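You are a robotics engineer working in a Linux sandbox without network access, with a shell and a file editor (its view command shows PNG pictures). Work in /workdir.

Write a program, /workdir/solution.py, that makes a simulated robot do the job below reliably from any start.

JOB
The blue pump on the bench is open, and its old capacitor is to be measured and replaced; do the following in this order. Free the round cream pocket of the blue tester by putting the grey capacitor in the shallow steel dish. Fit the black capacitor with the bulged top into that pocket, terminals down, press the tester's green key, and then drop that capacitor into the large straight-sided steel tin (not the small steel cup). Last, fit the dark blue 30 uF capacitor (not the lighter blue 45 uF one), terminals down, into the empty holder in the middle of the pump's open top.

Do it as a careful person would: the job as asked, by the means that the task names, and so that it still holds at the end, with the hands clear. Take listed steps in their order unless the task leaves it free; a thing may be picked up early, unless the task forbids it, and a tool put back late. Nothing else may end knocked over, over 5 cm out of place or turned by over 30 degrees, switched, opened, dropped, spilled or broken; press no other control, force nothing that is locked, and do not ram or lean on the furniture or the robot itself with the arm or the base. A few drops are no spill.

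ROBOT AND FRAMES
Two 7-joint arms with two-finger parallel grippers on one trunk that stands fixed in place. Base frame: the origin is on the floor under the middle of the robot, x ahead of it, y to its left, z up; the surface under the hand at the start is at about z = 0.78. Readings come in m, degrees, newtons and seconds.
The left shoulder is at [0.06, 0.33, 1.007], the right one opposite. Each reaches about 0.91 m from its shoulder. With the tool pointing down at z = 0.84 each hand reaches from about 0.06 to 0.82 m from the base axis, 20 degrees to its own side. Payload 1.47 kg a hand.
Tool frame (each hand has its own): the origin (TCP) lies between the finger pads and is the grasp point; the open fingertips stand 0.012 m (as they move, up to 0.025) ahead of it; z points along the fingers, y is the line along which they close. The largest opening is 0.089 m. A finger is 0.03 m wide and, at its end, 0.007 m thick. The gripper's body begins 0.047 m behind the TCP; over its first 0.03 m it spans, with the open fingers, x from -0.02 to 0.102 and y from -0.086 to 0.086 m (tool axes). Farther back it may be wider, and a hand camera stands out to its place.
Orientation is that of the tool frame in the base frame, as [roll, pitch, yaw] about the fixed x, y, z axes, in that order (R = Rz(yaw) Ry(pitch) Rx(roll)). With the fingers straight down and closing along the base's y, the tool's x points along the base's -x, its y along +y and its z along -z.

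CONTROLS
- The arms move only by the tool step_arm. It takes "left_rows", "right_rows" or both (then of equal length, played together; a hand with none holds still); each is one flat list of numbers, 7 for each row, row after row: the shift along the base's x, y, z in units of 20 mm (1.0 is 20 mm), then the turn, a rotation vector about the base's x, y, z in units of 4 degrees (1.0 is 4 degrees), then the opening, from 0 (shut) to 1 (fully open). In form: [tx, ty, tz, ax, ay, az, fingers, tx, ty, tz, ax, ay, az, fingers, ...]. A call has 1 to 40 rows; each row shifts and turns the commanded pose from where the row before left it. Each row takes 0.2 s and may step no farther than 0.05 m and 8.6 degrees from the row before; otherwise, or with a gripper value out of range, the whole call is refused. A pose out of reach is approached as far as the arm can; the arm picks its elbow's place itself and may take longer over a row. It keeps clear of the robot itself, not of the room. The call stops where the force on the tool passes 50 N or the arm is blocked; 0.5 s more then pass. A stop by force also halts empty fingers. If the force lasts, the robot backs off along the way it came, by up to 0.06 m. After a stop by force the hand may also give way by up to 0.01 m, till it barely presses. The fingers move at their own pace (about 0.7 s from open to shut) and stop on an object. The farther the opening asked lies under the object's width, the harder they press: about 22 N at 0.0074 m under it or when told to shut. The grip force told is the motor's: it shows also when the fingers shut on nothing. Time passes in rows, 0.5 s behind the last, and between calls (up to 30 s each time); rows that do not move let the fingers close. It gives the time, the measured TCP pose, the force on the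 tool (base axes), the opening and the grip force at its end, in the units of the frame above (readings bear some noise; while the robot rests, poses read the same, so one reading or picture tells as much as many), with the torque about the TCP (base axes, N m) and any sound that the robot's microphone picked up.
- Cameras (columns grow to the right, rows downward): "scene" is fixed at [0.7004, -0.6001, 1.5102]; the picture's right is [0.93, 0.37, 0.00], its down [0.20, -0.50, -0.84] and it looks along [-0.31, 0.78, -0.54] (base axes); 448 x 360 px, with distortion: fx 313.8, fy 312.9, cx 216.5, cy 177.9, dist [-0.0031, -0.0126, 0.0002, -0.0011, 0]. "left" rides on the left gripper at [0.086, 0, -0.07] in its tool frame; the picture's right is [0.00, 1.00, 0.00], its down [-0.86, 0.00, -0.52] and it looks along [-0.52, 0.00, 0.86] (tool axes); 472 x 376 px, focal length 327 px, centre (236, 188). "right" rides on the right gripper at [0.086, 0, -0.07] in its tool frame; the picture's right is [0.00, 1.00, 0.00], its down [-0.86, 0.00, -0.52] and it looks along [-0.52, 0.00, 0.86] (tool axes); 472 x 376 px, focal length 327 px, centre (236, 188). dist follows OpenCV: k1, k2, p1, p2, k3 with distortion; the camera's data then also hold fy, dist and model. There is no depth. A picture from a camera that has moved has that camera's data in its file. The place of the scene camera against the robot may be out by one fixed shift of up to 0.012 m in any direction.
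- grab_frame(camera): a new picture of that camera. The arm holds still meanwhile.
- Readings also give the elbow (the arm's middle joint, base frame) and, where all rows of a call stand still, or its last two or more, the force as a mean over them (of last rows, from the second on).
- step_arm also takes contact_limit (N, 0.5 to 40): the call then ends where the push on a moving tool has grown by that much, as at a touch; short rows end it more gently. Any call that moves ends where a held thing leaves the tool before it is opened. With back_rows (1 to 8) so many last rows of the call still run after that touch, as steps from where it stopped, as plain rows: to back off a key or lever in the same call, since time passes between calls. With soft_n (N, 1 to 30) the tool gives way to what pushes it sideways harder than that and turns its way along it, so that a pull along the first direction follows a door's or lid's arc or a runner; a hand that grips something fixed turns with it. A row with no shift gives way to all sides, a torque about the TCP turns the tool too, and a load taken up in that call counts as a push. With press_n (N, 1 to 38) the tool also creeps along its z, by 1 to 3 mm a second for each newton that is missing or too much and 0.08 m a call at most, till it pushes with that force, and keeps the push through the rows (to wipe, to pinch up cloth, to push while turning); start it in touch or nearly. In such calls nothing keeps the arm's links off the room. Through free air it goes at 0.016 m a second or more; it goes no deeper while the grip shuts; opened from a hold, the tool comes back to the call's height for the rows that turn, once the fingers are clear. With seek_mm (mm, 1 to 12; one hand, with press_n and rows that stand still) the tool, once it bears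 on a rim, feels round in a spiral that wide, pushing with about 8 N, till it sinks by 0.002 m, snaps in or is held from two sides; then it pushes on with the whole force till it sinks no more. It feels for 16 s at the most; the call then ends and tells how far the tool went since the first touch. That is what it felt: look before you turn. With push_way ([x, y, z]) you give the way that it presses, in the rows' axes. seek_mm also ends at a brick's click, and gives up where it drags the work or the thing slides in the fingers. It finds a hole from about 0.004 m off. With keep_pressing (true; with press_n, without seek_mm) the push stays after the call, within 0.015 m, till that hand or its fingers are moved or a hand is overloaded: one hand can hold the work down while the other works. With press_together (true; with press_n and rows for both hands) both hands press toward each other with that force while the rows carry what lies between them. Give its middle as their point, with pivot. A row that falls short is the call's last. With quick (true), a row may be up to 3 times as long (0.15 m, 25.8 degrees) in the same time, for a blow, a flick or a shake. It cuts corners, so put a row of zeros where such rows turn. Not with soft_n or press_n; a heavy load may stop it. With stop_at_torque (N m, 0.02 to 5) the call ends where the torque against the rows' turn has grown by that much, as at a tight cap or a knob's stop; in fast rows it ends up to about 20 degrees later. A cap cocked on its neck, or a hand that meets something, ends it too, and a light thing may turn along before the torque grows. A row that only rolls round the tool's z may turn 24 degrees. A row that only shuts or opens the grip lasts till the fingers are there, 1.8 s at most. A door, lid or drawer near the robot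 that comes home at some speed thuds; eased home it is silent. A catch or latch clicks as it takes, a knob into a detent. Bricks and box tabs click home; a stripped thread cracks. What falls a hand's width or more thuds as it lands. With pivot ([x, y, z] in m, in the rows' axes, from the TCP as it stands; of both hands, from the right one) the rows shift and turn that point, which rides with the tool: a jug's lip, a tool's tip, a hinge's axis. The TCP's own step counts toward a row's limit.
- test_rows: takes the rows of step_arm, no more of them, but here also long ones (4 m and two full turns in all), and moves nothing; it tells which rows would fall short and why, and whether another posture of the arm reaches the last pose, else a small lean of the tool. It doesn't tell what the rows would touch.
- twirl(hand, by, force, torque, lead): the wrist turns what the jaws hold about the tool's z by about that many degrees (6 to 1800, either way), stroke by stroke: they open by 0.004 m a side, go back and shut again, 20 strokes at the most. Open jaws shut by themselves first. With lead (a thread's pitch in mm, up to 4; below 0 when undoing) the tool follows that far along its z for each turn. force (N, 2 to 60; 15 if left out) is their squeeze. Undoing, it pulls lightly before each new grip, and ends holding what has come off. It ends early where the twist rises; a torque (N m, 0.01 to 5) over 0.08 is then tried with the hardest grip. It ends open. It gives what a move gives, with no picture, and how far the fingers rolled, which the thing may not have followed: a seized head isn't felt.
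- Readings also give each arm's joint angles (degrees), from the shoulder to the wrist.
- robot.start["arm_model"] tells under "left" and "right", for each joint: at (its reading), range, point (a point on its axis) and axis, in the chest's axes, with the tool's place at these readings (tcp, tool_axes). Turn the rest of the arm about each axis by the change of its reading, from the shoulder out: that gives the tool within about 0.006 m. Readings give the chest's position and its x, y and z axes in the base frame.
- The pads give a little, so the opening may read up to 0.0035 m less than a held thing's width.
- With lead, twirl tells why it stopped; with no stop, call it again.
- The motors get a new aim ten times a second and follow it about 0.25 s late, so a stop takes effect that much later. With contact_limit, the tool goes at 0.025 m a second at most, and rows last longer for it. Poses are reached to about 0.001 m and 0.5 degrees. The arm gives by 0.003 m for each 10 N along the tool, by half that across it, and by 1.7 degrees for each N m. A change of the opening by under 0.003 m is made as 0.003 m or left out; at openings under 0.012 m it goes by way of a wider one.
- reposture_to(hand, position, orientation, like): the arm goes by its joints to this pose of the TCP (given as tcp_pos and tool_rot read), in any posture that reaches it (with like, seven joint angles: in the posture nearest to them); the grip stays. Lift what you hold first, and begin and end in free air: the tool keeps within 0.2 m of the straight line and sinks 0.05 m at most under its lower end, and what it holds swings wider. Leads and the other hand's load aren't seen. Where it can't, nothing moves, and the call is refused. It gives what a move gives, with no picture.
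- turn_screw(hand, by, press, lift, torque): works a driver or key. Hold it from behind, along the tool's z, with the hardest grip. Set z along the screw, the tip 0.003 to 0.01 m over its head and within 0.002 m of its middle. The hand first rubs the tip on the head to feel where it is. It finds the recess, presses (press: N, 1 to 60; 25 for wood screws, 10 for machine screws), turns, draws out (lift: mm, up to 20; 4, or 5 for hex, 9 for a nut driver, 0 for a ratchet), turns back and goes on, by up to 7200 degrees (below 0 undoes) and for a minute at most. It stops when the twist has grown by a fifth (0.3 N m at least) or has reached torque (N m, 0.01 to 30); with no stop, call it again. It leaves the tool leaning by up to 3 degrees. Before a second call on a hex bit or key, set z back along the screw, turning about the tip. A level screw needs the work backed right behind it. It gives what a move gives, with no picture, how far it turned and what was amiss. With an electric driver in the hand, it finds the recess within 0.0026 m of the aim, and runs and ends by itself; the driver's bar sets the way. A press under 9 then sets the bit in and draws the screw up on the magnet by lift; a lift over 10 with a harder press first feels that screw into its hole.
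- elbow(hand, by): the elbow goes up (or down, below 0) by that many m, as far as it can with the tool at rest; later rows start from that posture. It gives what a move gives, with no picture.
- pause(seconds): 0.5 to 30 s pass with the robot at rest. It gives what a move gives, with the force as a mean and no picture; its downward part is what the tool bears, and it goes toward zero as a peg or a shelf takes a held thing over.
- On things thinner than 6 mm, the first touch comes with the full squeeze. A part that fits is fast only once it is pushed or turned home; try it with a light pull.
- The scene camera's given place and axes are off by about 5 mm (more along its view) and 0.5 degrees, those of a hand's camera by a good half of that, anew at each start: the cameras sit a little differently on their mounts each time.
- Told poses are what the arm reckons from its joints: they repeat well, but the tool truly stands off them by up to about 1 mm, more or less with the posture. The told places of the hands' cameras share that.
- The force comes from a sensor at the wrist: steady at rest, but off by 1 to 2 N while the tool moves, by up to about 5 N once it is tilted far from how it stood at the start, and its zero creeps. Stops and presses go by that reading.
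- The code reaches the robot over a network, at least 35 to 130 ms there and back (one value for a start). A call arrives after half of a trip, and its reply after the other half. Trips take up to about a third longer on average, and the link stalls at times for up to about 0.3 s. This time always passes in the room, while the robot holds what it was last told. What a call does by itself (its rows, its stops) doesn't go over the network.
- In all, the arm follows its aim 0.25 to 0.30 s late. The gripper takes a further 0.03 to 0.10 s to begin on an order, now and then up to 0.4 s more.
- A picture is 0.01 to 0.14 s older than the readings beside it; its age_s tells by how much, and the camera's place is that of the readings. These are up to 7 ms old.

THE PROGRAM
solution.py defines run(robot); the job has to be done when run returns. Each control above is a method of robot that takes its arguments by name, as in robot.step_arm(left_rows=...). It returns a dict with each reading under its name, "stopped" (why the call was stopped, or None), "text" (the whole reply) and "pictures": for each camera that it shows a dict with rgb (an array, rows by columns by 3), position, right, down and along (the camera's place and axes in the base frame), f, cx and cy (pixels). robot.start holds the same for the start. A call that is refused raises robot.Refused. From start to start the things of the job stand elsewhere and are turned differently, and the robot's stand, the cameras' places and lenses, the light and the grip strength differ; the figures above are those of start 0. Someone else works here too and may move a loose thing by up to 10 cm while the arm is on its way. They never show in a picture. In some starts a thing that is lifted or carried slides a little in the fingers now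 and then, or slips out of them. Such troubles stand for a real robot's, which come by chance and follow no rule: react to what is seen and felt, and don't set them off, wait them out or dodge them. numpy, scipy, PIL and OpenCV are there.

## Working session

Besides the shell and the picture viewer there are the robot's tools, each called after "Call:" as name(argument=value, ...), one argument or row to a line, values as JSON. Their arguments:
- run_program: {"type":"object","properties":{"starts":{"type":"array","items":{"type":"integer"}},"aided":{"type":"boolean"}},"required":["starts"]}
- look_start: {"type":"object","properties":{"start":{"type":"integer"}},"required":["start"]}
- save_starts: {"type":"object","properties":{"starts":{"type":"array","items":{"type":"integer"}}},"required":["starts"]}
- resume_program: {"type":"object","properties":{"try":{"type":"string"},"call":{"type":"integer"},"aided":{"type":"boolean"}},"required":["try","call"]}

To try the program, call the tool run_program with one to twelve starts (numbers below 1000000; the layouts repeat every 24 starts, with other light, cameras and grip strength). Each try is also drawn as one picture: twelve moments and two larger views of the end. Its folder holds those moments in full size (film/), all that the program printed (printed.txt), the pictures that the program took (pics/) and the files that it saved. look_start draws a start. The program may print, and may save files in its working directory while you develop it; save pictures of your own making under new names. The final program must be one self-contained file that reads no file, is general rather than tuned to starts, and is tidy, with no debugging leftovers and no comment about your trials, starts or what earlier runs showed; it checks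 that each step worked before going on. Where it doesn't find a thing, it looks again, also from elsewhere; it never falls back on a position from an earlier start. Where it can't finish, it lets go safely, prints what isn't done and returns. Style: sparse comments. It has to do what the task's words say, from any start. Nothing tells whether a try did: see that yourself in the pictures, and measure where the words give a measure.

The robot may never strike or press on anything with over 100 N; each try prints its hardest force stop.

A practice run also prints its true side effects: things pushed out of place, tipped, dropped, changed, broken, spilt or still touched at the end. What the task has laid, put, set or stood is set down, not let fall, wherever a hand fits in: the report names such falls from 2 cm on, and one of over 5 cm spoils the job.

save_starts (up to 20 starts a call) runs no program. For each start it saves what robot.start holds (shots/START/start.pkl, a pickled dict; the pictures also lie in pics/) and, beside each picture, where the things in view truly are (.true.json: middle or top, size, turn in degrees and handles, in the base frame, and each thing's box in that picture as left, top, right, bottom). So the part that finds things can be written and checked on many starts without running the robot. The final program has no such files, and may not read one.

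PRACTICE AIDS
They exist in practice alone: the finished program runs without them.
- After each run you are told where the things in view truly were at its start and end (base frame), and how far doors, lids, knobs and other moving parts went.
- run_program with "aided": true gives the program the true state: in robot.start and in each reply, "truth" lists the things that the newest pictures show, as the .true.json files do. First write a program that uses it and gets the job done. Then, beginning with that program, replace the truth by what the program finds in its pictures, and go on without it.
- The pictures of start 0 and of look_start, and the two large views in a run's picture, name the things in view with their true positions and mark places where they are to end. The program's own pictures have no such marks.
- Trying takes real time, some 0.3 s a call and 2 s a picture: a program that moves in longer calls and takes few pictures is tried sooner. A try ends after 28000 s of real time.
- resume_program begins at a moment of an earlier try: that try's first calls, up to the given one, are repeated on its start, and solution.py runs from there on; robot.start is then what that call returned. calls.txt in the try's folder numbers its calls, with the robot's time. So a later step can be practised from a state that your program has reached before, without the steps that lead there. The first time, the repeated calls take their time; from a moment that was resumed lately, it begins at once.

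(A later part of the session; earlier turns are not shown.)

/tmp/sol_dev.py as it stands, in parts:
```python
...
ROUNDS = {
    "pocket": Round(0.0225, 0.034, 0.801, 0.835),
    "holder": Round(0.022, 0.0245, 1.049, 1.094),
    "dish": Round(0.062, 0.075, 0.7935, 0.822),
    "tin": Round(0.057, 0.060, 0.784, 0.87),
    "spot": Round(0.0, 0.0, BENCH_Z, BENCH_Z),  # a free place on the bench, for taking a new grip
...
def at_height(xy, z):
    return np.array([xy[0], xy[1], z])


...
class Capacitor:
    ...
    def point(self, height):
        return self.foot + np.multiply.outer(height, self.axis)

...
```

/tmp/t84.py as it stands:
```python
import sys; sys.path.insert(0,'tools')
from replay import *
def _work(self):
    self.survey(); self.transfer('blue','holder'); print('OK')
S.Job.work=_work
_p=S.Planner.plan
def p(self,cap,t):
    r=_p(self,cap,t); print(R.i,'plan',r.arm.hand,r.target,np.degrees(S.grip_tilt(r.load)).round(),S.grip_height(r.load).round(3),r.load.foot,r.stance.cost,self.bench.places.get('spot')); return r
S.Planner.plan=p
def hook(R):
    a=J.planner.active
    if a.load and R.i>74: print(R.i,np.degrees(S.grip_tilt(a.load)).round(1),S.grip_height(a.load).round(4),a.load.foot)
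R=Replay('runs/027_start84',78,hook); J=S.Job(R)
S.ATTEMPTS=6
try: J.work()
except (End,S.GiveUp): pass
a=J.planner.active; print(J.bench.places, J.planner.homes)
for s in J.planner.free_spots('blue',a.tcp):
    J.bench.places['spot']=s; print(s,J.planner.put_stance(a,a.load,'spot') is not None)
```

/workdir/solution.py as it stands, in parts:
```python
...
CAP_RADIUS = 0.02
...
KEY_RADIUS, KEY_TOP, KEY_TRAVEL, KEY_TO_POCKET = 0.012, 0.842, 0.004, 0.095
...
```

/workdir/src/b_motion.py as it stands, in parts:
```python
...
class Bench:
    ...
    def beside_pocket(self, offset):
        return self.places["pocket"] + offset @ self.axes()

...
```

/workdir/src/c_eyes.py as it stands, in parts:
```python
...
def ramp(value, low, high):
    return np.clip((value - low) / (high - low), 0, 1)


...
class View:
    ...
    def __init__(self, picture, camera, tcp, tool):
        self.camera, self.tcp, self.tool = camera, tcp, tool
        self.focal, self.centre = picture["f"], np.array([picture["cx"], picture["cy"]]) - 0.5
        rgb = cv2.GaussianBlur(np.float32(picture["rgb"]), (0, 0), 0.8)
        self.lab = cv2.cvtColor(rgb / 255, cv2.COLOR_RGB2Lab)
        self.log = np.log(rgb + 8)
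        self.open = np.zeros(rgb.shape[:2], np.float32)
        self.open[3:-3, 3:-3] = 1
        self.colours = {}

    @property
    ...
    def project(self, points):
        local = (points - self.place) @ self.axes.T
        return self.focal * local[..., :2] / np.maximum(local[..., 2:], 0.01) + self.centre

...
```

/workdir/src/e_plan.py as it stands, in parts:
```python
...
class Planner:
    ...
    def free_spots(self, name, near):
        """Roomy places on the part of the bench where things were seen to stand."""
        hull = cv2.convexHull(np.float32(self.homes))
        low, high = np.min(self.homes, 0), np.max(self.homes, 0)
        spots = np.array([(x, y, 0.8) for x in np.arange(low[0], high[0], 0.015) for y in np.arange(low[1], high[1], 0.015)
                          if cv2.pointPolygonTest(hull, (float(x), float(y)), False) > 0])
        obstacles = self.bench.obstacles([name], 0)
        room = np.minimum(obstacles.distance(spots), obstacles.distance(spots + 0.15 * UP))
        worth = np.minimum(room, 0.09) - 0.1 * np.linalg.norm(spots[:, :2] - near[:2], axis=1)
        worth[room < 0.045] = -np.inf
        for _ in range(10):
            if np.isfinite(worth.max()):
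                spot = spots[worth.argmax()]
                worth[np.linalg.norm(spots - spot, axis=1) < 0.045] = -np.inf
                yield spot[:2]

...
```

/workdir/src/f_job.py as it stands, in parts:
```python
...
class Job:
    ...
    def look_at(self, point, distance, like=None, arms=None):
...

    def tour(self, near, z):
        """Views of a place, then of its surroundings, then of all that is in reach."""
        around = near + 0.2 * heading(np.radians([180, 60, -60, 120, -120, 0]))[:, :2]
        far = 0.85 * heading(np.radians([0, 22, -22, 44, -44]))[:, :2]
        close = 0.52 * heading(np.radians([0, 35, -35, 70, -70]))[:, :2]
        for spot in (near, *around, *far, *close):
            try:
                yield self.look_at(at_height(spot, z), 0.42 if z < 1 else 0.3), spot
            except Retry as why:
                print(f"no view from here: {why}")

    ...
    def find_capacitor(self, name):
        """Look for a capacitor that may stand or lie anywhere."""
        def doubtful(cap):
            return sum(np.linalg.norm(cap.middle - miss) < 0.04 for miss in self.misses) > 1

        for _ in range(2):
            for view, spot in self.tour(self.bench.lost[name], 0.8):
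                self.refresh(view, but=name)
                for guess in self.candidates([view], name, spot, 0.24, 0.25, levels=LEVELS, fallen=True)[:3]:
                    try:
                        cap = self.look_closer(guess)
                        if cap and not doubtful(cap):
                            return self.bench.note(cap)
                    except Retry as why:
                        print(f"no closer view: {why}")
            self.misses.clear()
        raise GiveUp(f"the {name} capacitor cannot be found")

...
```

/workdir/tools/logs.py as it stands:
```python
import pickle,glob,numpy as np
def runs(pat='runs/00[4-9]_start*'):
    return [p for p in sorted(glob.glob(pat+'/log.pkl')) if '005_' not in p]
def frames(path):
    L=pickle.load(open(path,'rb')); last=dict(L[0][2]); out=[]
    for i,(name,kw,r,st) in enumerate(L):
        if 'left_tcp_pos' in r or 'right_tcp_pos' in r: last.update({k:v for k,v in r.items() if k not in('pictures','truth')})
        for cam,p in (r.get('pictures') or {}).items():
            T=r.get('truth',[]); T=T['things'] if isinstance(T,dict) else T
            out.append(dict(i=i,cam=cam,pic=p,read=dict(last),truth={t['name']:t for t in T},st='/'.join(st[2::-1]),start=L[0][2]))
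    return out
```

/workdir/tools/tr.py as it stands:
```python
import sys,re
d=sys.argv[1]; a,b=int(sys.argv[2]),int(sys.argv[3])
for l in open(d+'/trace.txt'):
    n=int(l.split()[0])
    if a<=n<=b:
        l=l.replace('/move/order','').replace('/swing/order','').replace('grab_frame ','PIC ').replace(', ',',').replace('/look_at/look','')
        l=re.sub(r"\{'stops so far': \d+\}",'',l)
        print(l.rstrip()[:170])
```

```bash
cd /workdir; python tools/check.py runs/028_start8[6-9] runs/028_start9[14] | grep -v BAD; python - <<'E'
import sys; sys.path.insert(0,'tools')
from logs import *
for f in frames('runs/028_start86/log.pkl'):
    t=f['truth']; print(f['i'],f['st'],[ (t[n]['centre'],t[n].get('tilt')) for n in('scrap tin','new dark blue thirty microfarad capacitor') if n in t])
E
```

```text
   18 blue lost in take/travel/swing/_inj 9.8s after grip, up 0.372 away 0.218 -> [0.34 0.31 0.8 ] tilt 90
   21 blue lost in put/lower/_inj 12.1s after grip, up 0.349 away 0.333 -> [0.6  0.09 1.09] tilt 0
   16 blue lost in pick/_inj 2.3s after grip, up 0.073 away 0.000 -> [ 0.6  -0.36  0.8 ] tilt 90
   34 blue lost in pick/_inj 3.1s after grip, up 0.118 away 0.001 -> [ 0.64 -0.34  0.8 ] tilt 90
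   82 blue lost in put/lower/_inj 10.5s after grip, up 0.394 away 0.341 -> [ 0.84 -0.6   1.09] tilt 0
   16 blue lost in lift_clear/_inj 4.0s after grip, up 0.127 away 0.001 -> [0.44 0.1  0.8 ] tilt 90
   60 blue lost in pick/_inj 1.9s after grip, up 0.064 away 0.000 -> [0.39 0.08 0.8 ] tilt 90
   91 blue lost in put/lower/_inj 11.1s after grip, up 0.391 away 0.348 -> [0.6  0.34 1.09] tilt 0
   13 blue lost in pick/_inj 1.9s after grip, up 0.068 away 0.000 -> [ 0.4  -0.07  0.82] tilt 0
   32 blue lost in pick/_inj 2.5s after grip, up 0.087 away 0.000 -> [ 0.39 -0.07  0.82] tilt 0
   54 blue lost in take/travel/swing/_inj 8.4s after grip, up 0.372 away 0.186 -> [ 0.36 -0.01  0.8 ] tilt 90
   18 blue lost in take/travel/swing/_inj 10.4s after grip, up 0.373 away 0.178 -> [0.59 0.17 0.02] tilt 90
0  [([0.295, 0.17, 0.825], 0), ([0.368, 0.03, 0.822], 0)]
0  [([0.295, 0.17, 0.825], 0), ([0.368, 0.03, 0.822], 0)]
0  [([0.295, 0.17, 0.825], 0), ([0.368, 0.03, 0.822], 0)]
5 tour/look_at/look [([0.295, 0.17, 0.825], 0), ([0.368, 0.03, 0.822], 0)]
7 pick/look_at/look [([0.295, 0.17, 0.825], 0), ([0.368, 0.03, 0.822], 0)]
9 transfer/pick/look [([0.295, 0.17, 0.825], 0), ([0.368, 0.03, 0.822], 0)]
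12 transfer/pick/look [([0.295, 0.17, 0.825], 0), ([0.368, 0.03, 0.822], 0)]
14 transfer/pick/look [([0.295, 0.17, 0.825], 0), ([0.368, 0.03, 0.823], 0)]
25 tour/look_at/look [([0.25, 0.132, 0.825], 0), ([0.337, 0.314, 0.8], 90)]
30 look_closer/look_at/look [([0.25, 0.132, 0.825], 0), ([0.337, 0.314, 0.8], 90)]
33 look_closer/look_at/look [([0.25, 0.132, 0.825], 0), ([0.337, 0.314, 0.8], 90)]
38 transfer/pick/look [([0.25, 0.132, 0.825], 0), ([0.337, 0.314, 0.8], 90)]
41 transfer/pick/look [([0.25, 0.132, 0.825], 0), ([0.337, 0.314, 0.8], 90)]
43 transfer/pick/look [([0.25, 0.132, 0.825], 0), ([0.337, 0.314, 0.8], 90)]
49 transfer/put/look [([0.25, 0.132, 0.825], 0), ([0.431, 0.102, 0.924], 90)]
52 transfer/put/look [([0.25, 0.132, 0.825], 0), ([0.431, 0.102, 0.812], 90)]
57 _work/transfer/look [([0.25, 0.132, 0.825], 0), ([0.433, 0.102, 0.8], 90)]
61 transfer/pick/look [([0.25, 0.132, 0.825], 0), ([0.433, 0.102, 0.8], 90)]
64 transfer/pick/look [([0.25, 0.132, 0.825], 0), ([0.433, 0.102, 0.8], 90)]
66 transfer/pick/look [([0.25, 0.132, 0.825], 0), ([0.434, 0.102, 0.8], 90)]
71 transfer/put/look [([0.25, 0.132, 0.825], 0), ([0.431, 0.058, 0.946], 0)]
74 transfer/put/look [([0.25, 0.132, 0.825], 0), ([0.431, 0.057, 0.835], 0)]
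79 _work/transfer/look [([0.25, 0.132, 0.825], 0), ([0.431, 0.057, 0.822], 0)]
84 pick/look_at/look [([0.25, 0.132, 0.825], 0), ([0.431, 0.057, 0.822], 0)]
86 transfer/pick/look [([0.25, 0.132, 0.825], 0), ([0.431, 0.057, 0.822], 0)]
89 transfer/pick/look [([0.25, 0.132, 0.825], 0), ([0.431, 0.057, 0.822], 0)]
91 transfer/pick/look [([0.25, 0.132, 0.825], 0), ([0.431, 0.057, 0.823], 0)]
96 transfer/put/look [([0.25, 0.132, 0.825], 0), ([0.502, 0.294, 1.171], 1)]
99 transfer/put/look [([0.25, 0.132, 0.825], 0), ([0.552, 0.29, 1.148], 0)]
104 _work/transfer/look [([0.25, 0.132, 0.825], 0), ([0.551, 0.29, 1.091], 0)]
```

```bash
cd /workdir; python tools/tr.py runs/028_start89 91 181 | grep -v swing | cut -c1-140; python tools/tr.py runs/028_start87 21 108 | grep PIC | tr '\n' ' '
```

```text
91 227.7 lower/move/_inj l [0.5863,0.3395,1.2041] [180.0,-63.8,0.9] F [-0.4,-3.7,2.7] o 0.0 21.3
92 228.5 lower/move/_inj l [0.5862,0.3394,1.204] [180.0,-63.8,0.9] F [-0.3,-3.7,2.5] o 0.0 20.6
93 230.0 move/_inj/order l [0.586,0.3396,1.1805] [180.0,-63.8,0.9] F [-0.2,-3.6,3.0] o 0.0 21.2
94 232.6 move/_inj/order r [0.2265,-0.5285,1.3005] [179.9,-20.0,-49.8] F [0.0,0.1,-0.1] o 0.0887 0.1
95 234.0 move/_inj/order l [0.586,0.3396,1.1809] [180.0,-63.8,0.9] F [-0.1,-3.4,3.1] o 0.0491 0.0
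98 238.1 move/_inj/order l [0.5006,0.3384,1.1062] [-179.9,-39.9,0.9] F [-0.4,-2.8,2.4] o 0.0887 0.0
99 PIC tour left #99
102 PIC look_closer left #102
106 PIC tour right #106
110 PIC tour left #110
113 PIC tour left #113
116 PIC tour left #116
118 PIC tour left #118
120 PIC tour left #120
122 PIC tour left #122
124 PIC tour left #124
127 PIC tour right #127
130 PIC tour left #130
133 PIC tour right #133
135 PIC tour right #135
137 PIC tour right #137
142 PIC tour left #142
145 PIC tour left #145
148 PIC tour right #148
151 PIC tour left #151
154 PIC look_closer left #154
156 PIC look_closer left #156
158 PIC look_closer left #158
160 PIC look_closer left #160
162 PIC pick left #162
164 PIC transfer/pick/look left #164
165 515.5 move/_inj/order l [0.5992,0.3399,1.1866] [179.7,-30.9,0.1] F [-0.5,-2.2,1.9] o 0.066 0.2
166 519.3 move/_inj/order l [0.5999,0.3388,1.127] [179.7,-30.9,0.1] F [-0.2,-2.1,1.9] o 0.066 0.1
167 PIC transfer/pick/look left #167
168 520.9 move/_inj/order l [0.6,0.3387,1.1268] [179.6,-30.9,0.1] F [-0.3,-2.2,2.0] o 0.0396 28.3
169 PIC transfer/pick/look left #169
170 523.2 move/_inj/order l [0.5995,0.3386,1.2071] [179.7,-30.8,0.1] F [-0.6,-2.0,0.8] o 0.0396 27.9
172 PIC transfer/put/look left #172
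173 526.1 move/_inj/order l [0.6,0.3396,1.2059] [179.9,-31.2,0.9] F [-0.3,-2.0,0.6] o 0.0396 27.9
174 527.6 move/_inj/order l [0.5998,0.3399,1.1834] [179.9,-31.3,0.9] F [-0.3,-2.1,1.1] o 0.0396 27.7
175 PIC transfer/put/look left #175
176 528.9 move/_inj/order l [0.6,0.3401,1.1766] [179.9,-31.2,0.9] F [-0.7,-2.2,1.1] o 0.0396 28.2
177 532.1 move/_inj/order l [0.5999,0.3405,1.1266] [179.7,-31.2,1.1] F [-0.9,-1.9,2.6] o 0.0396 28.4 CONTACT
178 533.4 move/_inj/order l [0.6001,0.3398,1.1267] [-179.7,-30.9,0.8] F [-0.5,-2.1,1.9] o 0.066 0.0
179 535.0 move/_inj/order l [0.5994,0.3399,1.2159] [-179.8,-30.9,0.8] F [-0.5,-2.2,1.6] o 0.066 0.0
180 PIC _work/transfer/look left #180
28 PIC tour left #28 30 PIC look_closer left #30 32 PIC look_closer left #32 34 PIC tour left #34 37 PIC tour left #37 40 PIC tour right #40 43 PIC tour left #43 46 PIC tour left #46 49 PIC tour left #49 51 PIC tour left #51 53 PIC tour left #53 56 PIC tour right #56 59 PIC tour left #59 62 PIC tour right #62 64 PIC tour right #64 66 PIC tour right #66 71 PIC tour left #71 75 PIC tour left #75 78 PIC tour right #78 81 PIC tour right #81 84 PIC look_closer right #84 86 PIC look_closer right #86 88 PIC pick right #88 90 PIC transfer/pick/look right #90 93 PIC transfer/pick/look right #93 95 PIC transfer/pick/look right #95 98 PIC transfer/put/look right #98 101 PIC transfer/put/look right #101 106 PIC _work/transfer/look right #106 
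```

```bash
cd /workdir; python - <<'E'
def sub(path,a,b):
    s=open(path).read(); assert s.count(a)==1,(path,a,s.count(a)); open(path,'w').write(s.replace(a,b))
f='src/f_job.py'
sub(f,'''    def tour(self, near, z):
        """Views of a place, then of its surroundings, then of all that is in reach."""''','''    def tour(self, near, z, first=()):
        """Views of a place, then of its surroundings, then of all that is in reach."""''')
sub(f,'''        for spot in (near, *around, *far, *close):
            try:
                yield self.look_at(at_height(spot, z), 0.42 if z < 1 else 0.3), spot
''','''        for point in (*first, *(at_height(spot, z) for spot in (near, *around, *far, *close))):
            try:
                yield self.look_at(point, 0.42 if point[2] < 1 else 0.3), point[:2]
''')
sub(f,'''        for _ in range(2):
            for view, spot in self.tour(self.bench.lost[name], 0.8):
''','''        lost, holder = self.bench.lost[name], self.bench.places["holder"]
        pump_top = [at_height(holder, ROUNDS["holder"].rim)] if np.linalg.norm(lost - holder) < 0.12 else []
        for _ in range(2):
            for view, spot in self.tour(lost, 0.8, pump_top):
''')
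E
cat tools/t_light.py | head -30; python - <<'E'
import cv2,numpy as np
ims=[cv2.resize(cv2.imread(f'/workdir/shots/{s}/pics/000_scene.png'),None,fx=1.4,fy=1.4) for s in (0,3,7,14)]
cv2.imwrite('/workdir/v/a1.png',np.vstack([np.hstack(ims[:2]),np.hstack(ims[2:])]))
E
```

```text
import os; os.environ['OMP_NUM_THREADS']=os.environ['OPENBLAS_NUM_THREADS']='1'
import sys; sys.path.insert(0,'tools')
from dev import *; from logs import frames
import cv2; cv2.setNumThreads(1)
from scipy.spatial.transform import Rotation
S=load('abcdef')
for d in sys.argv[1:]:
    s=int(d.split('start')[1]); P=truth(s%24); F=[f for f in frames(d+'/log.pkl') if f['cam']!='scene']
    cams={h:S.Camera() for h in('left','right')}
    for f in F[:2]: cams[f['cam']].calibrate(f['pic'])
    B=S.Bench(); B.places=P; best=(0,0,0,0)
    for f in F[:2]+F[-4:]:
        h=f['cam']; r=f['read']; v=S.View(f['pic'],cams[h],np.array(r[h+'_tcp_pos']),Rotation.from_euler('xyz',r[h+'_tool_rot'],degrees=True).as_matrix()); v.cover_fingers(r[h+'_opening'])
        c=B.beside_pocket((0.05,0.6))
        if np.abs(v.project(S.at_height(c,.82))-v.centre).max()>350: continue
        for cap,su,co in S.search_capacitor([v],'blue',c,.25):
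            if su>.42 and co>=best[0] and np.linalg.norm(cap.foot[:2]-P['holder'])>.12: best=(round(co,2),round(su,2),f['i'],((cap.foot[:2]-P['pocket'])@B.axes().T).round(2).tolist())
    print(s,best,end=' | ',flush=True)
```

View /workdir/v/a1.png

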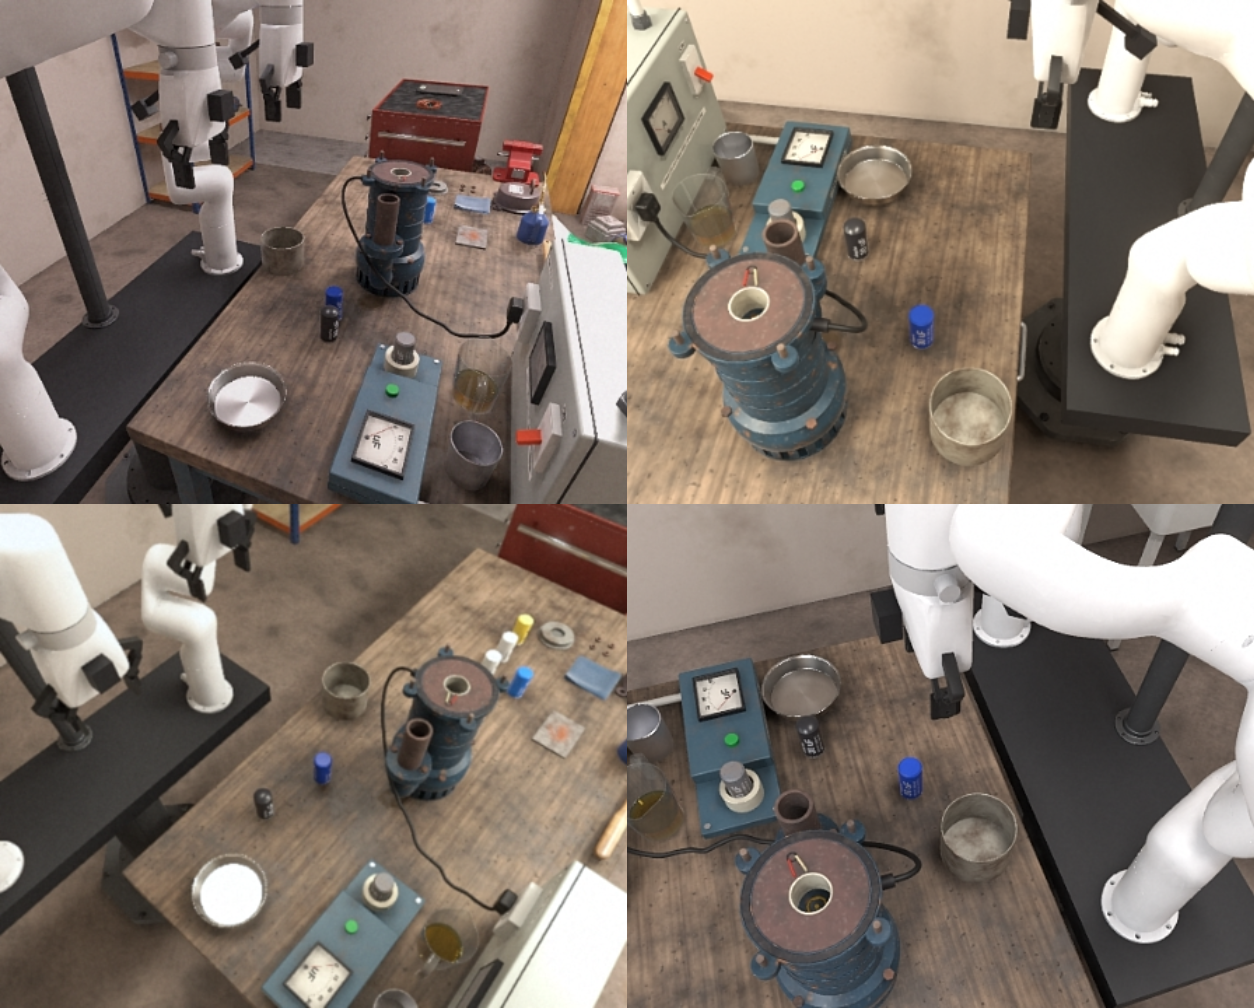

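```bash
cd /workdir; awk 'length>120{print FILENAME": "FNR": "$0}' src/*.py; python -m pyflakes --version 2>/dev/null; grep -n '#' src/*.py | grep -v -- '----'
```

```text
src/b_motion.py: 65:         return np.array([at_height(self.beside_pocket((x, y)), KEY_TOP) for x in (-0.05, 0.05) for y in (-0.26, -0.145)])
src/c_eyes.py: 183:                 "blue": 0.45 * ramp(blue + 0.75 * red, 0.05, 0.15) * ramp(blue, 0.1, 0.2) + 0.55 * ramp(blue, 0.58, 0.66),
src/c_eyes.py: 194:         slope = ((self.project(points[:, None] + 1e-4 * np.eye(3)) - pixels[:, None]) @ across[..., None])[..., 0] / 1e-4
src/c_eyes.py: 340:         lying = [(score, at_height(xy, level + CAP_RADIUS), yaw) for level in levels for yaw in np.arange(12) * np.pi / 12
src/e_plan.py: 34:     """A capacitor in the tool frame, the TCP that high over its terminals, the fingers at most that far past its axis."""
src/e_plan.py: 243:         spots = np.array([(x, y, 0.8) for x in np.arange(low[0], high[0], 0.015) for y in np.arange(low[1], high[1], 0.015)
src/a_base.py:10:CARRY_Z = 0.895  # nothing loose on the bench stands higher
src/a_base.py:31:    "spot": Round(0.0, 0.0, BENCH_Z, BENCH_Z),  # a free place on the bench, for taking a new grip
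src/b_motion.py:45:        self.lost = {}  # where each missing capacitor was last
src/b_motion.py:75:        found.tube((-0.09, 0.0), 0.05, 2.0)  # the robot's mast
src/b_motion.py:93:        found.box(pocket, axes, (-0.05, -0.26), (0.05, -0.145), 0.842)  # its meter
src/b_motion.py:94:        found.box(pocket, axes, (0.21, -0.29), (0.38, 0.19), 1.09)  # switch box
src/b_motion.py:95:        found.box(pocket, axes, (0.175, -0.26), (0.21, 0.16), 1.02)  # its lever and plug
src/b_motion.py:96:        found.tube(self.beside_pocket((0.29, -0.21)), 0.04, 2.0)  # its conduit
src/b_motion.py:97:        found.tube(self.beside_pocket((0.147, 0.0)), 0.06, 0.905)  # jug
src/b_motion.py:98:        found.tube(self.beside_pocket((0.152, -0.155)), 0.05, 0.875)  # cup
src/b_motion.py:154:        self.limits[[1, 3], 0] = np.radians([-66, 38])  # the upper arm stays up, and the elbow bent
src/b_motion.py:236:        obstacles.rod(points[3], self.shoulder, 0.13)  # as wide as the robot's own guard takes it
src/c_eyes.py:6:CELL = 0.0025  # of the plan views that are searched
src/c_eyes.py:8:# The straight edges of one open finger's outline, in the tool frame.
src/c_eyes.py:12:# Radius and height of the circles that each round thing shows from above.
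src/c_eyes.py:20:# Radius and height along each capacitor, from its terminals up.
src/c_eyes.py:24:# Heights at which a capacitor may come to rest: the bench, the dish or pocket, the tester, the holder, the pump.
src/c_eyes.py:182:                # Only the dark blue capacitor earns the second part; the first allows for glare on it.
src/d_arm.py:12:        self.load = None  # the held capacitor, in the tool frame
src/d_arm.py:14:        self.barred = []  # poses that the robot would not take
src/e_plan.py:5:LEVEL_VIEW = np.radians(31)  # the tilt at which the hand's camera looks straight down
src/e_plan.py:8:NUDGE = 0.04  # the length of a stroke; it rolls a capacitor half as far
src/e_plan.py:74:        self.homes = []  # places where things were seen to stand on the bench
src/e_plan.py:86:        if "holder" not in self.bench.places:  # the pump may stand anywhere
src/e_plan.py:88:        if "pocket" not in self.bench.places:  # and so may the tall things at the back
src/e_plan.py:113:        spare = 0.002 if arm.load else 0.006  # a plan leaves room for the load to sit a little otherwise
src/f_job.py:6:LOOSE_GRIP = 0.097  # held this far from its terminals, a capacitor dangles by its upper edge
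src/f_job.py:15:        self.misses = []  # places where a capacitor was thought to be, but was not
src/f_job.py:16:        self.source = None  # the stance in which the load was picked up
src/f_job.py:98:            view.cover(self.bench.meter())  # its dial looks much like the grey capacitor
src/f_job.py:364:            aside = 0.0004 * (push + 0.45 * push[2] * arm.axes[:, 2])  # keeps the fingers from skidding
```

```bash
cd /workdir; python - <<'E'
def sub(path,a,b):
    s=open(path).read(); assert s.count(a)==1,(path,a,s.count(a)); open(path,'w').write(s.replace(a,b))
sub('src/b_motion.py','''        return np.array([at_height(self.beside_pocket((x, y)), KEY_TOP) for x in (-0.05, 0.05) for y in (-0.26, -0.145)])
''','''        corners = [(x, y) for x in (-0.05, 0.05) for y in (-0.26, -0.145)]
        return np.array([at_height(self.beside_pocket(corner), KEY_TOP) for corner in corners])
''')
c='src/c_eyes.py'
sub(c,'''                # Only the dark blue capacitor earns the second part; the first allows for glare on it.
                "blue": 0.45 * ramp(blue + 0.75 * red, 0.05, 0.15) * ramp(blue, 0.1, 0.2) + 0.55 * ramp(blue, 0.58, 0.66),
''','''                "blue": 0.45 * bluish + 0.55 * ramp(blue, 0.58, 0.66),  # only the dark blue one earns the second part
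''')
sub(c,'''            self.colours = {
''','''            bluish = ramp(blue + 0.75 * red, 0.05, 0.15) * ramp(blue, 0.1, 0.2)
            self.colours = {
''')
sub(c,'''        slope = ((self.project(points[:, None] + 1e-4 * np.eye(3)) - pixels[:, None]) @ across[..., None])[..., 0] / 1e-4
''','''        flow = (self.project(points[:, None] + 1e-4 * np.eye(3)) - pixels[:, None]) / 1e-4
        slope = (flow @ across[..., None])[..., 0]
''')
sub(c,'''        lying = [(score, at_height(xy, level + CAP_RADIUS), yaw) for level in levels for yaw in np.arange(12) * np.pi / 12
''','''        lying = [(score, at_height(xy, level + CAP_RADIUS), yaw)
                 for level in levels for yaw in np.arange(12) * np.pi / 12
''')
e='src/e_plan.py'
sub(e,'''    """A capacitor in the tool frame, the TCP that high over its terminals, the fingers at most that far past its axis."""
''','''    """A capacitor in the tool frame: the TCP that high over its terminals, the tips at most so far past its axis."""
''')
sub(e,'''        low, high = np.min(self.homes, 0), np.max(self.homes, 0)
        spots = np.array([(x, y, 0.8) for x in np.arange(low[0], high[0], 0.015) for y in np.arange(low[1], high[1], 0.015)
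                          if cv2.pointPolygonTest(hull, (float(x), float(y)), False) > 0])
''','''        xs, ys = (np.arange(min(values), max(values), 0.015).tolist() for values in zip(*self.homes))
        spots = np.array([(x, y, 0.8) for x in xs for y in ys if cv2.pointPolygonTest(hull, (x, y), False) > 0])
''')
E
awk 'length>120{print FILENAME": "FNR": "$0}' src/*.py; python /tmp/t84.py 2>&1 | uniq | tail -4; cat src/[a-f]_*.py > solution.py; python -c "
import ast;s=open('/workdir/solution.py').read();ast.parse(s);print(len(s.splitlines()))"; grep -n 'open(\|pickle\|truth' solution.py
```

```text
[0.5674 0.0185] False
[ 0.5674 -0.0715] False
[0.4624 0.1235] False
[0.5224 0.0485] False
1557
```

Call:
run_program(
  starts=[96,97,98,99,100,101,102,103,104,105,106,107],
)

```text
start 96: the program ran to its end; ended at 409 s after 207 calls; force stops 0; side effects: none; picture: runs/029_start96/film.png
truly, at the start (base frame, m): grey used capacitor middle [0.65, 0.065, 0.843], turned -90.0 degrees; nut dish middle [0.393, -0.124, 0.801], turned -157.0 degrees; bulged capacitor middle [0.477, 0.111, 0.825], turned -15.0 degrees; pocket of the capacitor tester top [0.65, 0.065, 0.801], turned -90.0 degrees; green test key middle [0.65, -0.03, 0.836], slid to -0.0 (shut 0.0, open 0.004); scrap tin middle [0.257, 0.345, 0.825], turned 114.0 degrees; new dark blue thirty microfarad capacitor middle [0.464, 0.181, 0.822], turned 154.0 degrees
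truly, at the end (base frame, m): grey used capacitor middle [0.393, -0.125, 0.836], turned -146.0 degrees; nut dish middle [0.393, -0.124, 0.801], turned -157.0 degrees; bulged capacitor middle [0.257, 0.344, 0.829], turned 164.0 degrees; pocket of the capacitor tester top [0.65, 0.065, 0.801], turned -90.0 degrees; green test key middle [0.65, -0.03, 0.836], slid to -0.0 (shut 0.0, open 0.004); scrap tin middle [0.257, 0.345, 0.825], turned 114.0 degrees; new dark blue thirty microfarad capacitor middle [0.551, 0.39, 1.091], turned 56.0 degrees
truly, parts that move: green test key slides from 0 (shut) to 4 (open) mm: -0 at the start, -0 to 3.6 on the way, -0 at the end; orange breaker lever turns from -32 (shut) to 32 (open) degrees: -32 at the start, -32 to -32 on the way, -32 at the end; blue pump impeller turns from 0 (shut) to 360 (open) degrees: 0 at the start, 0 to 0 on the way, 0 at the end; right bench drawer slides from 0 (shut) to 330 (open) mm: 0 at the start, 0 to 0 on the way, 0 at the end
the black capacitor slipped out of the fingers
the black capacitor slipped out of the fingers
The job is done.

start 97: the program ran to its end; ended at 192 s after 116 calls; force stops 0; side effects: none; picture: runs/029_start97/film.png
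truly, at the start (base frame, m): grey used capacitor middle [0.65, -0.135, 0.843], turned -90.0 degrees; nut dish middle [0.323, -0.287, 0.801], turned 3.0 degrees; bulged capacitor middle [0.475, -0.119, 0.825], turned 122.0 degrees; pocket of the capacitor tester top [0.65, -0.135, 0.801], turned -90.0 degrees; green test key middle [0.65, -0.23, 0.836], slid to -0.0 (shut 0.0, open 0.004); scrap tin middle [0.293, 0.092, 0.825], turned 159.0 degrees; new dark blue thirty microfarad capacitor middle [0.424, -0.029, 0.822], turned -119.0 degrees; blue pump capacitor holder top [0.55, 0.19, 1.049], turned -90.0 degrees; blue submersible pump middle [0.548, 0.151, 0.947], turned -90.0 degrees; blue pump cord middle [0.596, 0.041, 0.923]
truly, at the end (base frame, m): grey used capacitor middle [0.323, -0.288, 0.836], turned -172.0 degrees; nut dish middle [0.323, -0.287, 0.801], turned 3.0 degrees; bulged capacitor middle [0.287, 0.097, 0.829], turned -119.0 degrees; pocket of the capacitor tester top [0.65, -0.135, 0.801], turned -90.0 degrees; green test key middle [0.65, -0.23, 0.836], slid to -0.0 (shut 0.0, open 0.004); scrap tin middle [0.293, 0.092, 0.825], turned 159.0 degrees; new dark blue thirty microfarad capacitor middle [0.551, 0.189, 1.091], turned -90.0 degrees
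truly, parts that move: green test key slides from 0 (shut) to 4 (open) mm: -0 at the start, -0 to 3.6 on the way, -0 at the end; blue pump impeller turns from 0 (shut) to 360 (open) degrees: 0 at the start, 0 to 0 on the way, 0 at the end; orange breaker lever turns from -32 (shut) to 32 (open) degrees: -32 at the start, -32 to -32 on the way, -32 at the end
The job is done.

start 98: the program ran to its end; ended at 233 s after 133 calls; force stops 0; side effects: none; picture: runs/029_start98/film.png
truly, at the start (base frame, m): grey used capacitor middle [0.8, 0.215, 0.843], turned -90.0 degrees; nut dish middle [0.501, 0.011, 0.801], turned -99.0 degrees; bulged capacitor middle [0.501, 0.179, 0.825], turned 90.0 degrees; pocket of the capacitor tester top [0.8, 0.215, 0.801], turned -90.0 degrees; green test key middle [0.8, 0.12, 0.836], slid to -0.0 (shut 0.0, open 0.004); scrap tin middle [0.437, 0.508, 0.825], turned -55.0 degrees; new dark blue thirty microfarad capacitor middle [0.571, 0.372, 0.822], turned 90.0 degrees
truly, at the end (base frame, m): grey used capacitor middle [0.502, 0.011, 0.836], turned -115.0 degrees; nut dish middle [0.501, 0.011, 0.801], turned -99.0 degrees; bulged capacitor middle [0.438, 0.508, 0.829], turned 116.0 degrees; pocket of the capacitor tester top [0.8, 0.215, 0.801], turned -90.0 degrees; green test key middle [0.8, 0.12, 0.836], slid to -0.0 (shut 0.0, open 0.004); scrap tin middle [0.437, 0.508, 0.825], turned -55.0 degrees; new dark blue thirty microfarad capacitor middle [0.7, 0.54, 1.091], turned 99.0 degrees
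truly, parts that move: green test key slides from 0 (shut) to 4 (open) mm: -0 at the start, -0 to 3.4 on the way, -0 at the end; blue pump impeller turns from 0 (shut) to 360 (open) degrees: 0 at the start, 0 to 0 on the way, 0 at the end; right bench drawer slides from 0 (shut) to 330 (open) mm: 0 at the start, 0 to 0 on the way, 0 at the end
the black capacitor slipped out of the fingers
The job is done.

start 99: the program ran to its end; ended at 180 s after 112 calls; force stops 0; side effects: none; picture: runs/029_start99/film.png
truly, at the start (base frame, m): grey used capacitor middle [0.7, 0.215, 0.843], turned -90.0 degrees; nut dish middle [0.565, 0.045, 0.801], turned -99.0 degrees; bulged capacitor middle [0.564, 0.222, 0.825], turned -35.0 degrees; pocket of the capacitor tester top [0.7, 0.215, 0.801], turned -90.0 degrees; green test key middle [0.7, 0.12, 0.836], slid to -0.0 (shut 0.0, open 0.004); scrap tin middle [0.322, 0.533, 0.825], turned -108.0 degrees; new dark blue thirty microfarad capacitor middle [0.417, 0.389, 0.822], turned -76.0 degrees
truly, at the end (base frame, m): grey used capacitor middle [0.566, 0.045, 0.836], turned -107.0 degrees; nut dish middle [0.565, 0.045, 0.801], turned -99.0 degrees; bulged capacitor middle [0.332, 0.536, 0.829], turned 22.0 degrees; pocket of the capacitor tester top [0.7, 0.215, 0.801], turned -90.0 degrees; green test key middle [0.7, 0.12, 0.836], slid to -0.0 (shut 0.0, open 0.004); scrap tin middle [0.322, 0.533, 0.825], turned -108.0 degrees; new dark blue thirty microfarad capacitor middle [0.6, 0.541, 1.091], turned -41.0 degrees
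truly, parts that move: green test key slides from 0 (shut) to 4 (open) mm: -0 at the start, -0 to 3.7 on the way, -0 at the end; orange breaker lever turns from -32 (shut) to 32 (open) degrees: -32 at the start, -32 to -32 on the way, -32 at the end; blue pump impeller turns from 0 (shut) to 360 (open) degrees: 0 at the start, 0 to 0 on the way, 0 at the end; right bench drawer slides from 0 (shut) to 330 (open) mm: 0 at the start, 0 to 0 on the way, 0 at the end
The job is done.

start 100: the program ran to its end; ended at 192 s after 114 calls; force stops 0; side effects: none; picture: runs/029_start100/film.png
truly, at the start (base frame, m): grey used capacitor middle [0.85, -0.035, 0.843], turned -90.0 degrees; nut dish middle [0.524, -0.199, 0.801], turned 116.0 degrees; bulged capacitor middle [0.633, -0.024, 0.825], turned 35.0 degrees; pocket of the capacitor tester top [0.85, -0.035, 0.801], turned -90.0 degrees; green test key middle [0.85, -0.13, 0.836], slid to -0.0 (shut 0.0, open 0.004); scrap tin middle [0.464, 0.341, 0.825], turned 167.0 degrees; new dark blue thirty microfarad capacitor middle [0.524, 0.125, 0.822], turned 65.0 degrees
truly, at the end (base frame, m): grey used capacitor middle [0.524, -0.2, 0.836], turned -89.0 degrees; nut dish middle [0.524, -0.199, 0.801], turned 116.0 degrees; bulged capacitor middle [0.469, 0.366, 0.832], turned 67.0 degrees; pocket of the capacitor tester top [0.85, -0.035, 0.801], turned -90.0 degrees; green test key middle [0.85, -0.13, 0.836], slid to -0.0 (shut 0.0, open 0.004); scrap tin middle [0.464, 0.344, 0.825], turned 167.0 degrees; new dark blue thirty microfarad capacitor middle [0.751, 0.29, 1.091], turned 92.0 degrees
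truly, parts that move: green test key slides from 0 (shut) to 4 (open) mm: -0 at the start, -0 to 3.8 on the way, -0 at the end; orange breaker lever turns from -32 (shut) to 32 (open) degrees: -32 at the start, -32 to -32 on the way, -32 at the end; blue pump impeller turns from 0 (shut) to 360 (open) degrees: 0 at the start, 0 to 0 on the way, 0 at the end; right bench drawer slides from 0 (shut) to 330 (open) mm: 0 at the start, 0 to 0 on the way, 0 at the end
The job is done.

start 101: the program ran to its end; ended at 192 s after 118 calls; force stops 0; side effects: none; picture: runs/029_start101/film.png
truly, at the start (base frame, m): grey used capacitor middle [0.65, -0.135, 0.843], turned -90.0 degrees; nut dish middle [0.416, -0.336, 0.801], turned -87.0 degrees; bulged capacitor middle [0.431, -0.185, 0.825], turned -177.0 degrees; pocket of the capacitor tester top [0.65, -0.135, 0.801], turned -90.0 degrees; green test key middle [0.65, -0.23, 0.836], slid to -0.0 (shut 0.0, open 0.004); scrap tin middle [0.346, 0.15, 0.825], turned -52.0 degrees; new dark blue thirty microfarad capacitor middle [0.397, 0.028, 0.822], turned -109.0 degrees; blue submersible pump middle [0.548, 0.151, 0.947], turned -90.0 degrees; blue pump cord middle [0.596, 0.041, 0.923]
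truly, at the end (base frame, m): grey used capacitor middle [0.416, -0.338, 0.836], turned -152.0 degrees; nut dish middle [0.416, -0.336, 0.801], turned -87.0 degrees; bulged capacitor middle [0.346, 0.149, 0.829], turned -67.0 degrees; pocket of the capacitor tester top [0.65, -0.135, 0.801], turned -90.0 degrees; green test key middle [0.65, -0.23, 0.836], slid to -0.0 (shut 0.0, open 0.004); scrap tin middle [0.346, 0.15, 0.825], turned -52.0 degrees; new dark blue thirty microfarad capacitor middle [0.551, 0.19, 1.091], turned -21.0 degrees
truly, parts that move: green test key slides from 0 (shut) to 4 (open) mm: -0 at the start, -0 to 3.4 on the way, -0 at the end; blue pump impeller turns from 0 (shut) to 360 (open) degrees: 0 at the start, 0 to 0 on the way, 0 at the end; orange breaker lever turns from -32 (shut) to 32 (open) degrees: -32 at the start, -32 to -32 on the way, -32 at the end
The job is done.

start 102: the program ran to its end; ended at 187 s after 114 calls; force stops 0; side effects: none; picture: runs/029_start102/film.png
truly, at the start (base frame, m): grey used capacitor middle [0.7, 0.115, 0.843], turned -90.0 degrees; nut dish middle [0.527, -0.114, 0.801], turned 121.0 degrees; bulged capacitor middle [0.487, 0.036, 0.825], turned 174.0 degrees; pocket of the capacitor tester top [0.7, 0.115, 0.801], turned -90.0 degrees; green test key middle [0.7, 0.02, 0.836], slid to -0.0 (shut 0.0, open 0.004); scrap tin middle [0.374, 0.434, 0.825], turned -127.0 degrees; new dark blue thirty microfarad capacitor middle [0.432, 0.171, 0.822], turned 71.0 degrees
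truly, at the end (base frame, m): grey used capacitor middle [0.527, -0.115, 0.836], turned -119.0 degrees; nut dish middle [0.527, -0.114, 0.801], turned 121.0 degrees; bulged capacitor middle [0.359, 0.44, 0.829], turned 164.0 degrees; pocket of the capacitor tester top [0.7, 0.115, 0.801], turned -90.0 degrees; green test key middle [0.7, 0.02, 0.836], slid to -0.0 (shut 0.0, open 0.004); scrap tin middle [0.374, 0.434, 0.825], turned -127.0 degrees; new dark blue thirty microfarad capacitor middle [0.601, 0.44, 1.091], turned 113.0 degrees
truly, parts that move: green test key slides from 0 (shut) to 4 (open) mm: -0 at the start, -0 to 3.9 on the way, -0 at the end; orange breaker lever turns from -32 (shut) to 32 (open) degrees: -32 at the start, -32 to -32 on the way, -32 at the end; blue pump impeller turns from 0 (shut) to 360 (open) degrees: 0 at the start, 0 to 0 on the way, 0 at the end; right bench drawer slides from 0 (shut) to 330 (open) mm: 0 at the start, 0 to 0 on the way, 0 at the end
The job is done.

start 103: the program ran to its end; ended at 172 s after 111 calls; force stops 0; side effects: none; picture: runs/029_start103/film.png
truly, at the start (base frame, m): grey used capacitor middle [0.75, 0.165, 0.843], turned -90.0 degrees; nut dish middle [0.517, -0.028, 0.801], turned -162.0 degrees; bulged capacitor middle [0.438, 0.156, 0.825], turned 10.0 degrees; pocket of the capacitor tester top [0.75, 0.165, 0.801], turned -90.0 degrees; green test key middle [0.75, 0.07, 0.836], slid to -0.0 (shut 0.0, open 0.004); scrap tin middle [0.374, 0.528, 0.825], turned -76.0 degrees; new dark blue thirty microfarad capacitor middle [0.478, 0.312, 0.822], turned 28.0 degrees
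truly, at the end (base frame, m): grey used capacitor middle [0.517, -0.029, 0.836], turned -113.0 degrees; nut dish middle [0.517, -0.028, 0.801], turned -162.0 degrees; bulged capacitor middle [0.398, 0.533, 0.832], turned 91.0 degrees; pocket of the capacitor tester top [0.75, 0.165, 0.801], turned -90.0 degrees; green test key middle [0.75, 0.07, 0.836], slid to -0.0 (shut 0.0, open 0.004); scrap tin middle [0.376, 0.528, 0.825], turned -76.0 degrees; new dark blue thirty microfarad capacitor middle [0.651, 0.49, 1.091], turned 28.0 degrees
truly, parts that move: green test key slides from 0 (shut) to 4 (open) mm: -0 at the start, -0 to 3.9 on the way, -0 at the end; orange breaker lever turns from -32 (shut) to 32 (open) degrees: -32 at the start, -32 to -32 on the way, -32 at the end; blue pump impeller turns from 0 (shut) to 360 (open) degrees: 0 at the start, 0 to 0 on the way, 0 at the end
The job is done.

start 104: the program ran to its end; ended at 180 s after 115 calls; force stops 0; side effects: none; picture: runs/029_start104/film.png
truly, at the start (base frame, m): grey used capacitor middle [0.7, 0.215, 0.843], turned -90.0 degrees; nut dish middle [0.561, 0.084, 0.801], turned 4.0 degrees; bulged capacitor middle [0.5, 0.246, 0.825], turned 36.0 degrees; pocket of the capacitor tester top [0.7, 0.215, 0.801], turned -90.0 degrees; green test key middle [0.7, 0.12, 0.836], slid to -0.0 (shut 0.0, open 0.004); scrap tin middle [0.307, 0.562, 0.825], turned -108.0 degrees; new dark blue thirty microfarad capacitor middle [0.418, 0.359, 0.822], turned -171.0 degrees
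truly, at the end (base frame, m): grey used capacitor middle [0.562, 0.083, 0.836], turned -101.0 degrees; nut dish middle [0.561, 0.084, 0.801], turned 4.0 degrees; bulged capacitor middle [0.309, 0.563, 0.829], turned 70.0 degrees; pocket of the capacitor tester top [0.7, 0.215, 0.801], turned -90.0 degrees; green test key middle [0.7, 0.12, 0.836], slid to -0.0 (shut 0.0, open 0.004); scrap tin middle [0.307, 0.562, 0.825], turned -108.0 degrees; new dark blue thirty microfarad capacitor middle [0.601, 0.54, 1.091], turned -150.0 degrees
truly, parts that move: green test key slides from 0 (shut) to 4 (open) mm: -0 at the start, -0 to 3.7 on the way, -0 at the end; right bench drawer slides from 0 (shut) to 330 (open) mm: 0 at the start, 0 to 0 on the way, 0 at the end
The job is done.

start 105: the program ran to its end; ended at 197 s after 119 calls; force stops 0; side effects: none; picture: runs/029_start105/film.png
truly, at the start (base frame, m): grey used capacitor middle [0.65, -0.035, 0.843], turned -90.0 degrees; nut dish middle [0.514, -0.19, 0.801], turned 89.0 degrees; bulged capacitor middle [0.514, -0.045, 0.825], turned 153.0 degrees; pocket of the capacitor tester top [0.65, -0.035, 0.801], turned -90.0 degrees; green test key middle [0.65, -0.13, 0.836], slid to -0.0 (shut 0.0, open 0.004); scrap tin middle [0.347, 0.326, 0.825], turned -168.0 degrees; new dark blue thirty microfarad capacitor middle [0.486, 0.064, 0.822], turned 35.0 degrees
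truly, at the end (base frame, m): grey used capacitor middle [0.515, -0.19, 0.836], turned -138.0 degrees; nut dish middle [0.514, -0.19, 0.801], turned 89.0 degrees; bulged capacitor middle [0.353, 0.316, 0.829], turned 122.0 degrees; pocket of the capacitor tester top [0.65, -0.035, 0.801], turned -90.0 degrees; green test key middle [0.65, -0.13, 0.836], slid to -0.0 (shut 0.0, open 0.004); scrap tin middle [0.347, 0.326, 0.825], turned -168.0 degrees; new dark blue thirty microfarad capacitor middle [0.55, 0.291, 1.091], turned 30.0 degrees
truly, parts that move: green test key slides from 0 (shut) to 4 (open) mm: -0 at the start, -0 to 3.4 on the way, -0 at the end; blue pump impeller turns from 0 (shut) to 360 (open) degrees: 0 at the start, 0 to 0 on the way, 0 at the end; orange breaker lever turns from -32 (shut) to 32 (open) degrees: -32 at the start, -32 to -32 on the way, -32 at the end; right bench drawer slides from 0 (shut) to 330 (open) mm: 0 at the start, 0 to 0 on the way, 0 at the end
The job is done.

start 106: the program ran to its end; ended at 192 s after 118 calls; force stops 0; side effects: none; picture: runs/029_start106/film.png
truly, at the start (base frame, m): grey used capacitor middle [0.65, -0.035, 0.843], turned -90.0 degrees; nut dish middle [0.414, -0.185, 0.801], turned 101.0 degrees; bulged capacitor middle [0.431, 0.006, 0.825], turned -63.0 degrees; pocket of the capacitor tester top [0.65, -0.035, 0.801], turned -90.0 degrees; green test key middle [0.65, -0.13, 0.836], slid to -0.0 (shut 0.0, open 0.004); scrap tin middle [0.316, 0.2, 0.825], turned 19.0 degrees; new dark blue thirty microfarad capacitor middle [0.334, 0.041, 0.822], turned 2.0 degrees; blue pump cord middle [0.598, 0.139, 0.921]; blue submersible pump middle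 [0.548, 0.251, 0.947], turned -90.0 degrees
truly, at the end (base frame, m): grey used capacitor middle [0.415, -0.185, 0.836], turned -145.0 degrees; nut dish middle [0.414, -0.185, 0.801], turned 101.0 degrees; bulged capacitor middle [0.336, 0.21, 0.832], turned 17.0 degrees; pocket of the capacitor tester top [0.65, -0.035, 0.801], turned -90.0 degrees; green test key middle [0.65, -0.13, 0.836], slid to -0.0 (shut 0.0, open 0.004); scrap tin middle [0.316, 0.2, 0.825], turned 19.0 degrees; new dark blue thirty microfarad capacitor middle [0.55, 0.29, 1.091], turned 43.0 degrees
truly, parts that move: green test key slides from 0 (shut) to 4 (open) mm: -0 at the start, -0 to 3.8 on the way, -0 at the end; orange breaker lever turns from -32 (shut) to 32 (open) degrees: -32 at the start, -32 to -32 on the way, -32 at the end; blue pump impeller turns from 0 (shut) to 360 (open) degrees: 0 at the start, 0 to 0 on the way, 0 at the end
The job is done.

start 107: the program ran to its end; ended at 180 s after 111 calls; force stops 0; side effects: none; picture: runs/029_start107/film.png
truly, at the start (base frame, m): grey used capacitor middle [0.7, -0.285, 0.843], turned -90.0 degrees; nut dish middle [0.513, -0.43, 0.801], turned 0.0 degrees; bulged capacitor middle [0.454, -0.294, 0.825], turned 5.0 degrees; pocket of the capacitor tester top [0.7, -0.285, 0.801], turned -90.0 degrees; green test key middle [0.7, -0.38, 0.836], slid to -0.0 (shut 0.0, open 0.004); scrap tin middle [0.401, 0.099, 0.825], turned 40.0 degrees; new dark blue thirty microfarad capacitor middle [0.449, -0.122, 0.822], turned 75.0 degrees; blue submersible pump middle [0.598, 0.001, 0.947], turned -90.0 degrees
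truly, at the end (base frame, m): grey used capacitor middle [0.514, -0.43, 0.836], turned -102.0 degrees; nut dish middle [0.513, -0.43, 0.801], turned 0.0 degrees; bulged capacitor middle [0.402, 0.1, 0.829], turned 31.0 degrees; pocket of the capacitor tester top [0.7, -0.285, 0.801], turned -90.0 degrees; green test key middle [0.7, -0.38, 0.836], slid to -0.0 (shut 0.0, open 0.004); scrap tin middle [0.401, 0.099, 0.825], turned 40.0 degrees; new dark blue thirty microfarad capacitor middle [0.601, 0.04, 1.091], turned 50.0 degrees
truly, parts that move: green test key slides from 0 (shut) to 4 (open) mm: -0 at the start, -0 to 3.7 on the way, -0 at the end; orange breaker lever turns from -32 (shut) to 32 (open) degrees: -32 at the start, -32 to -32 on the way, -32 at the end
The job is done.
```

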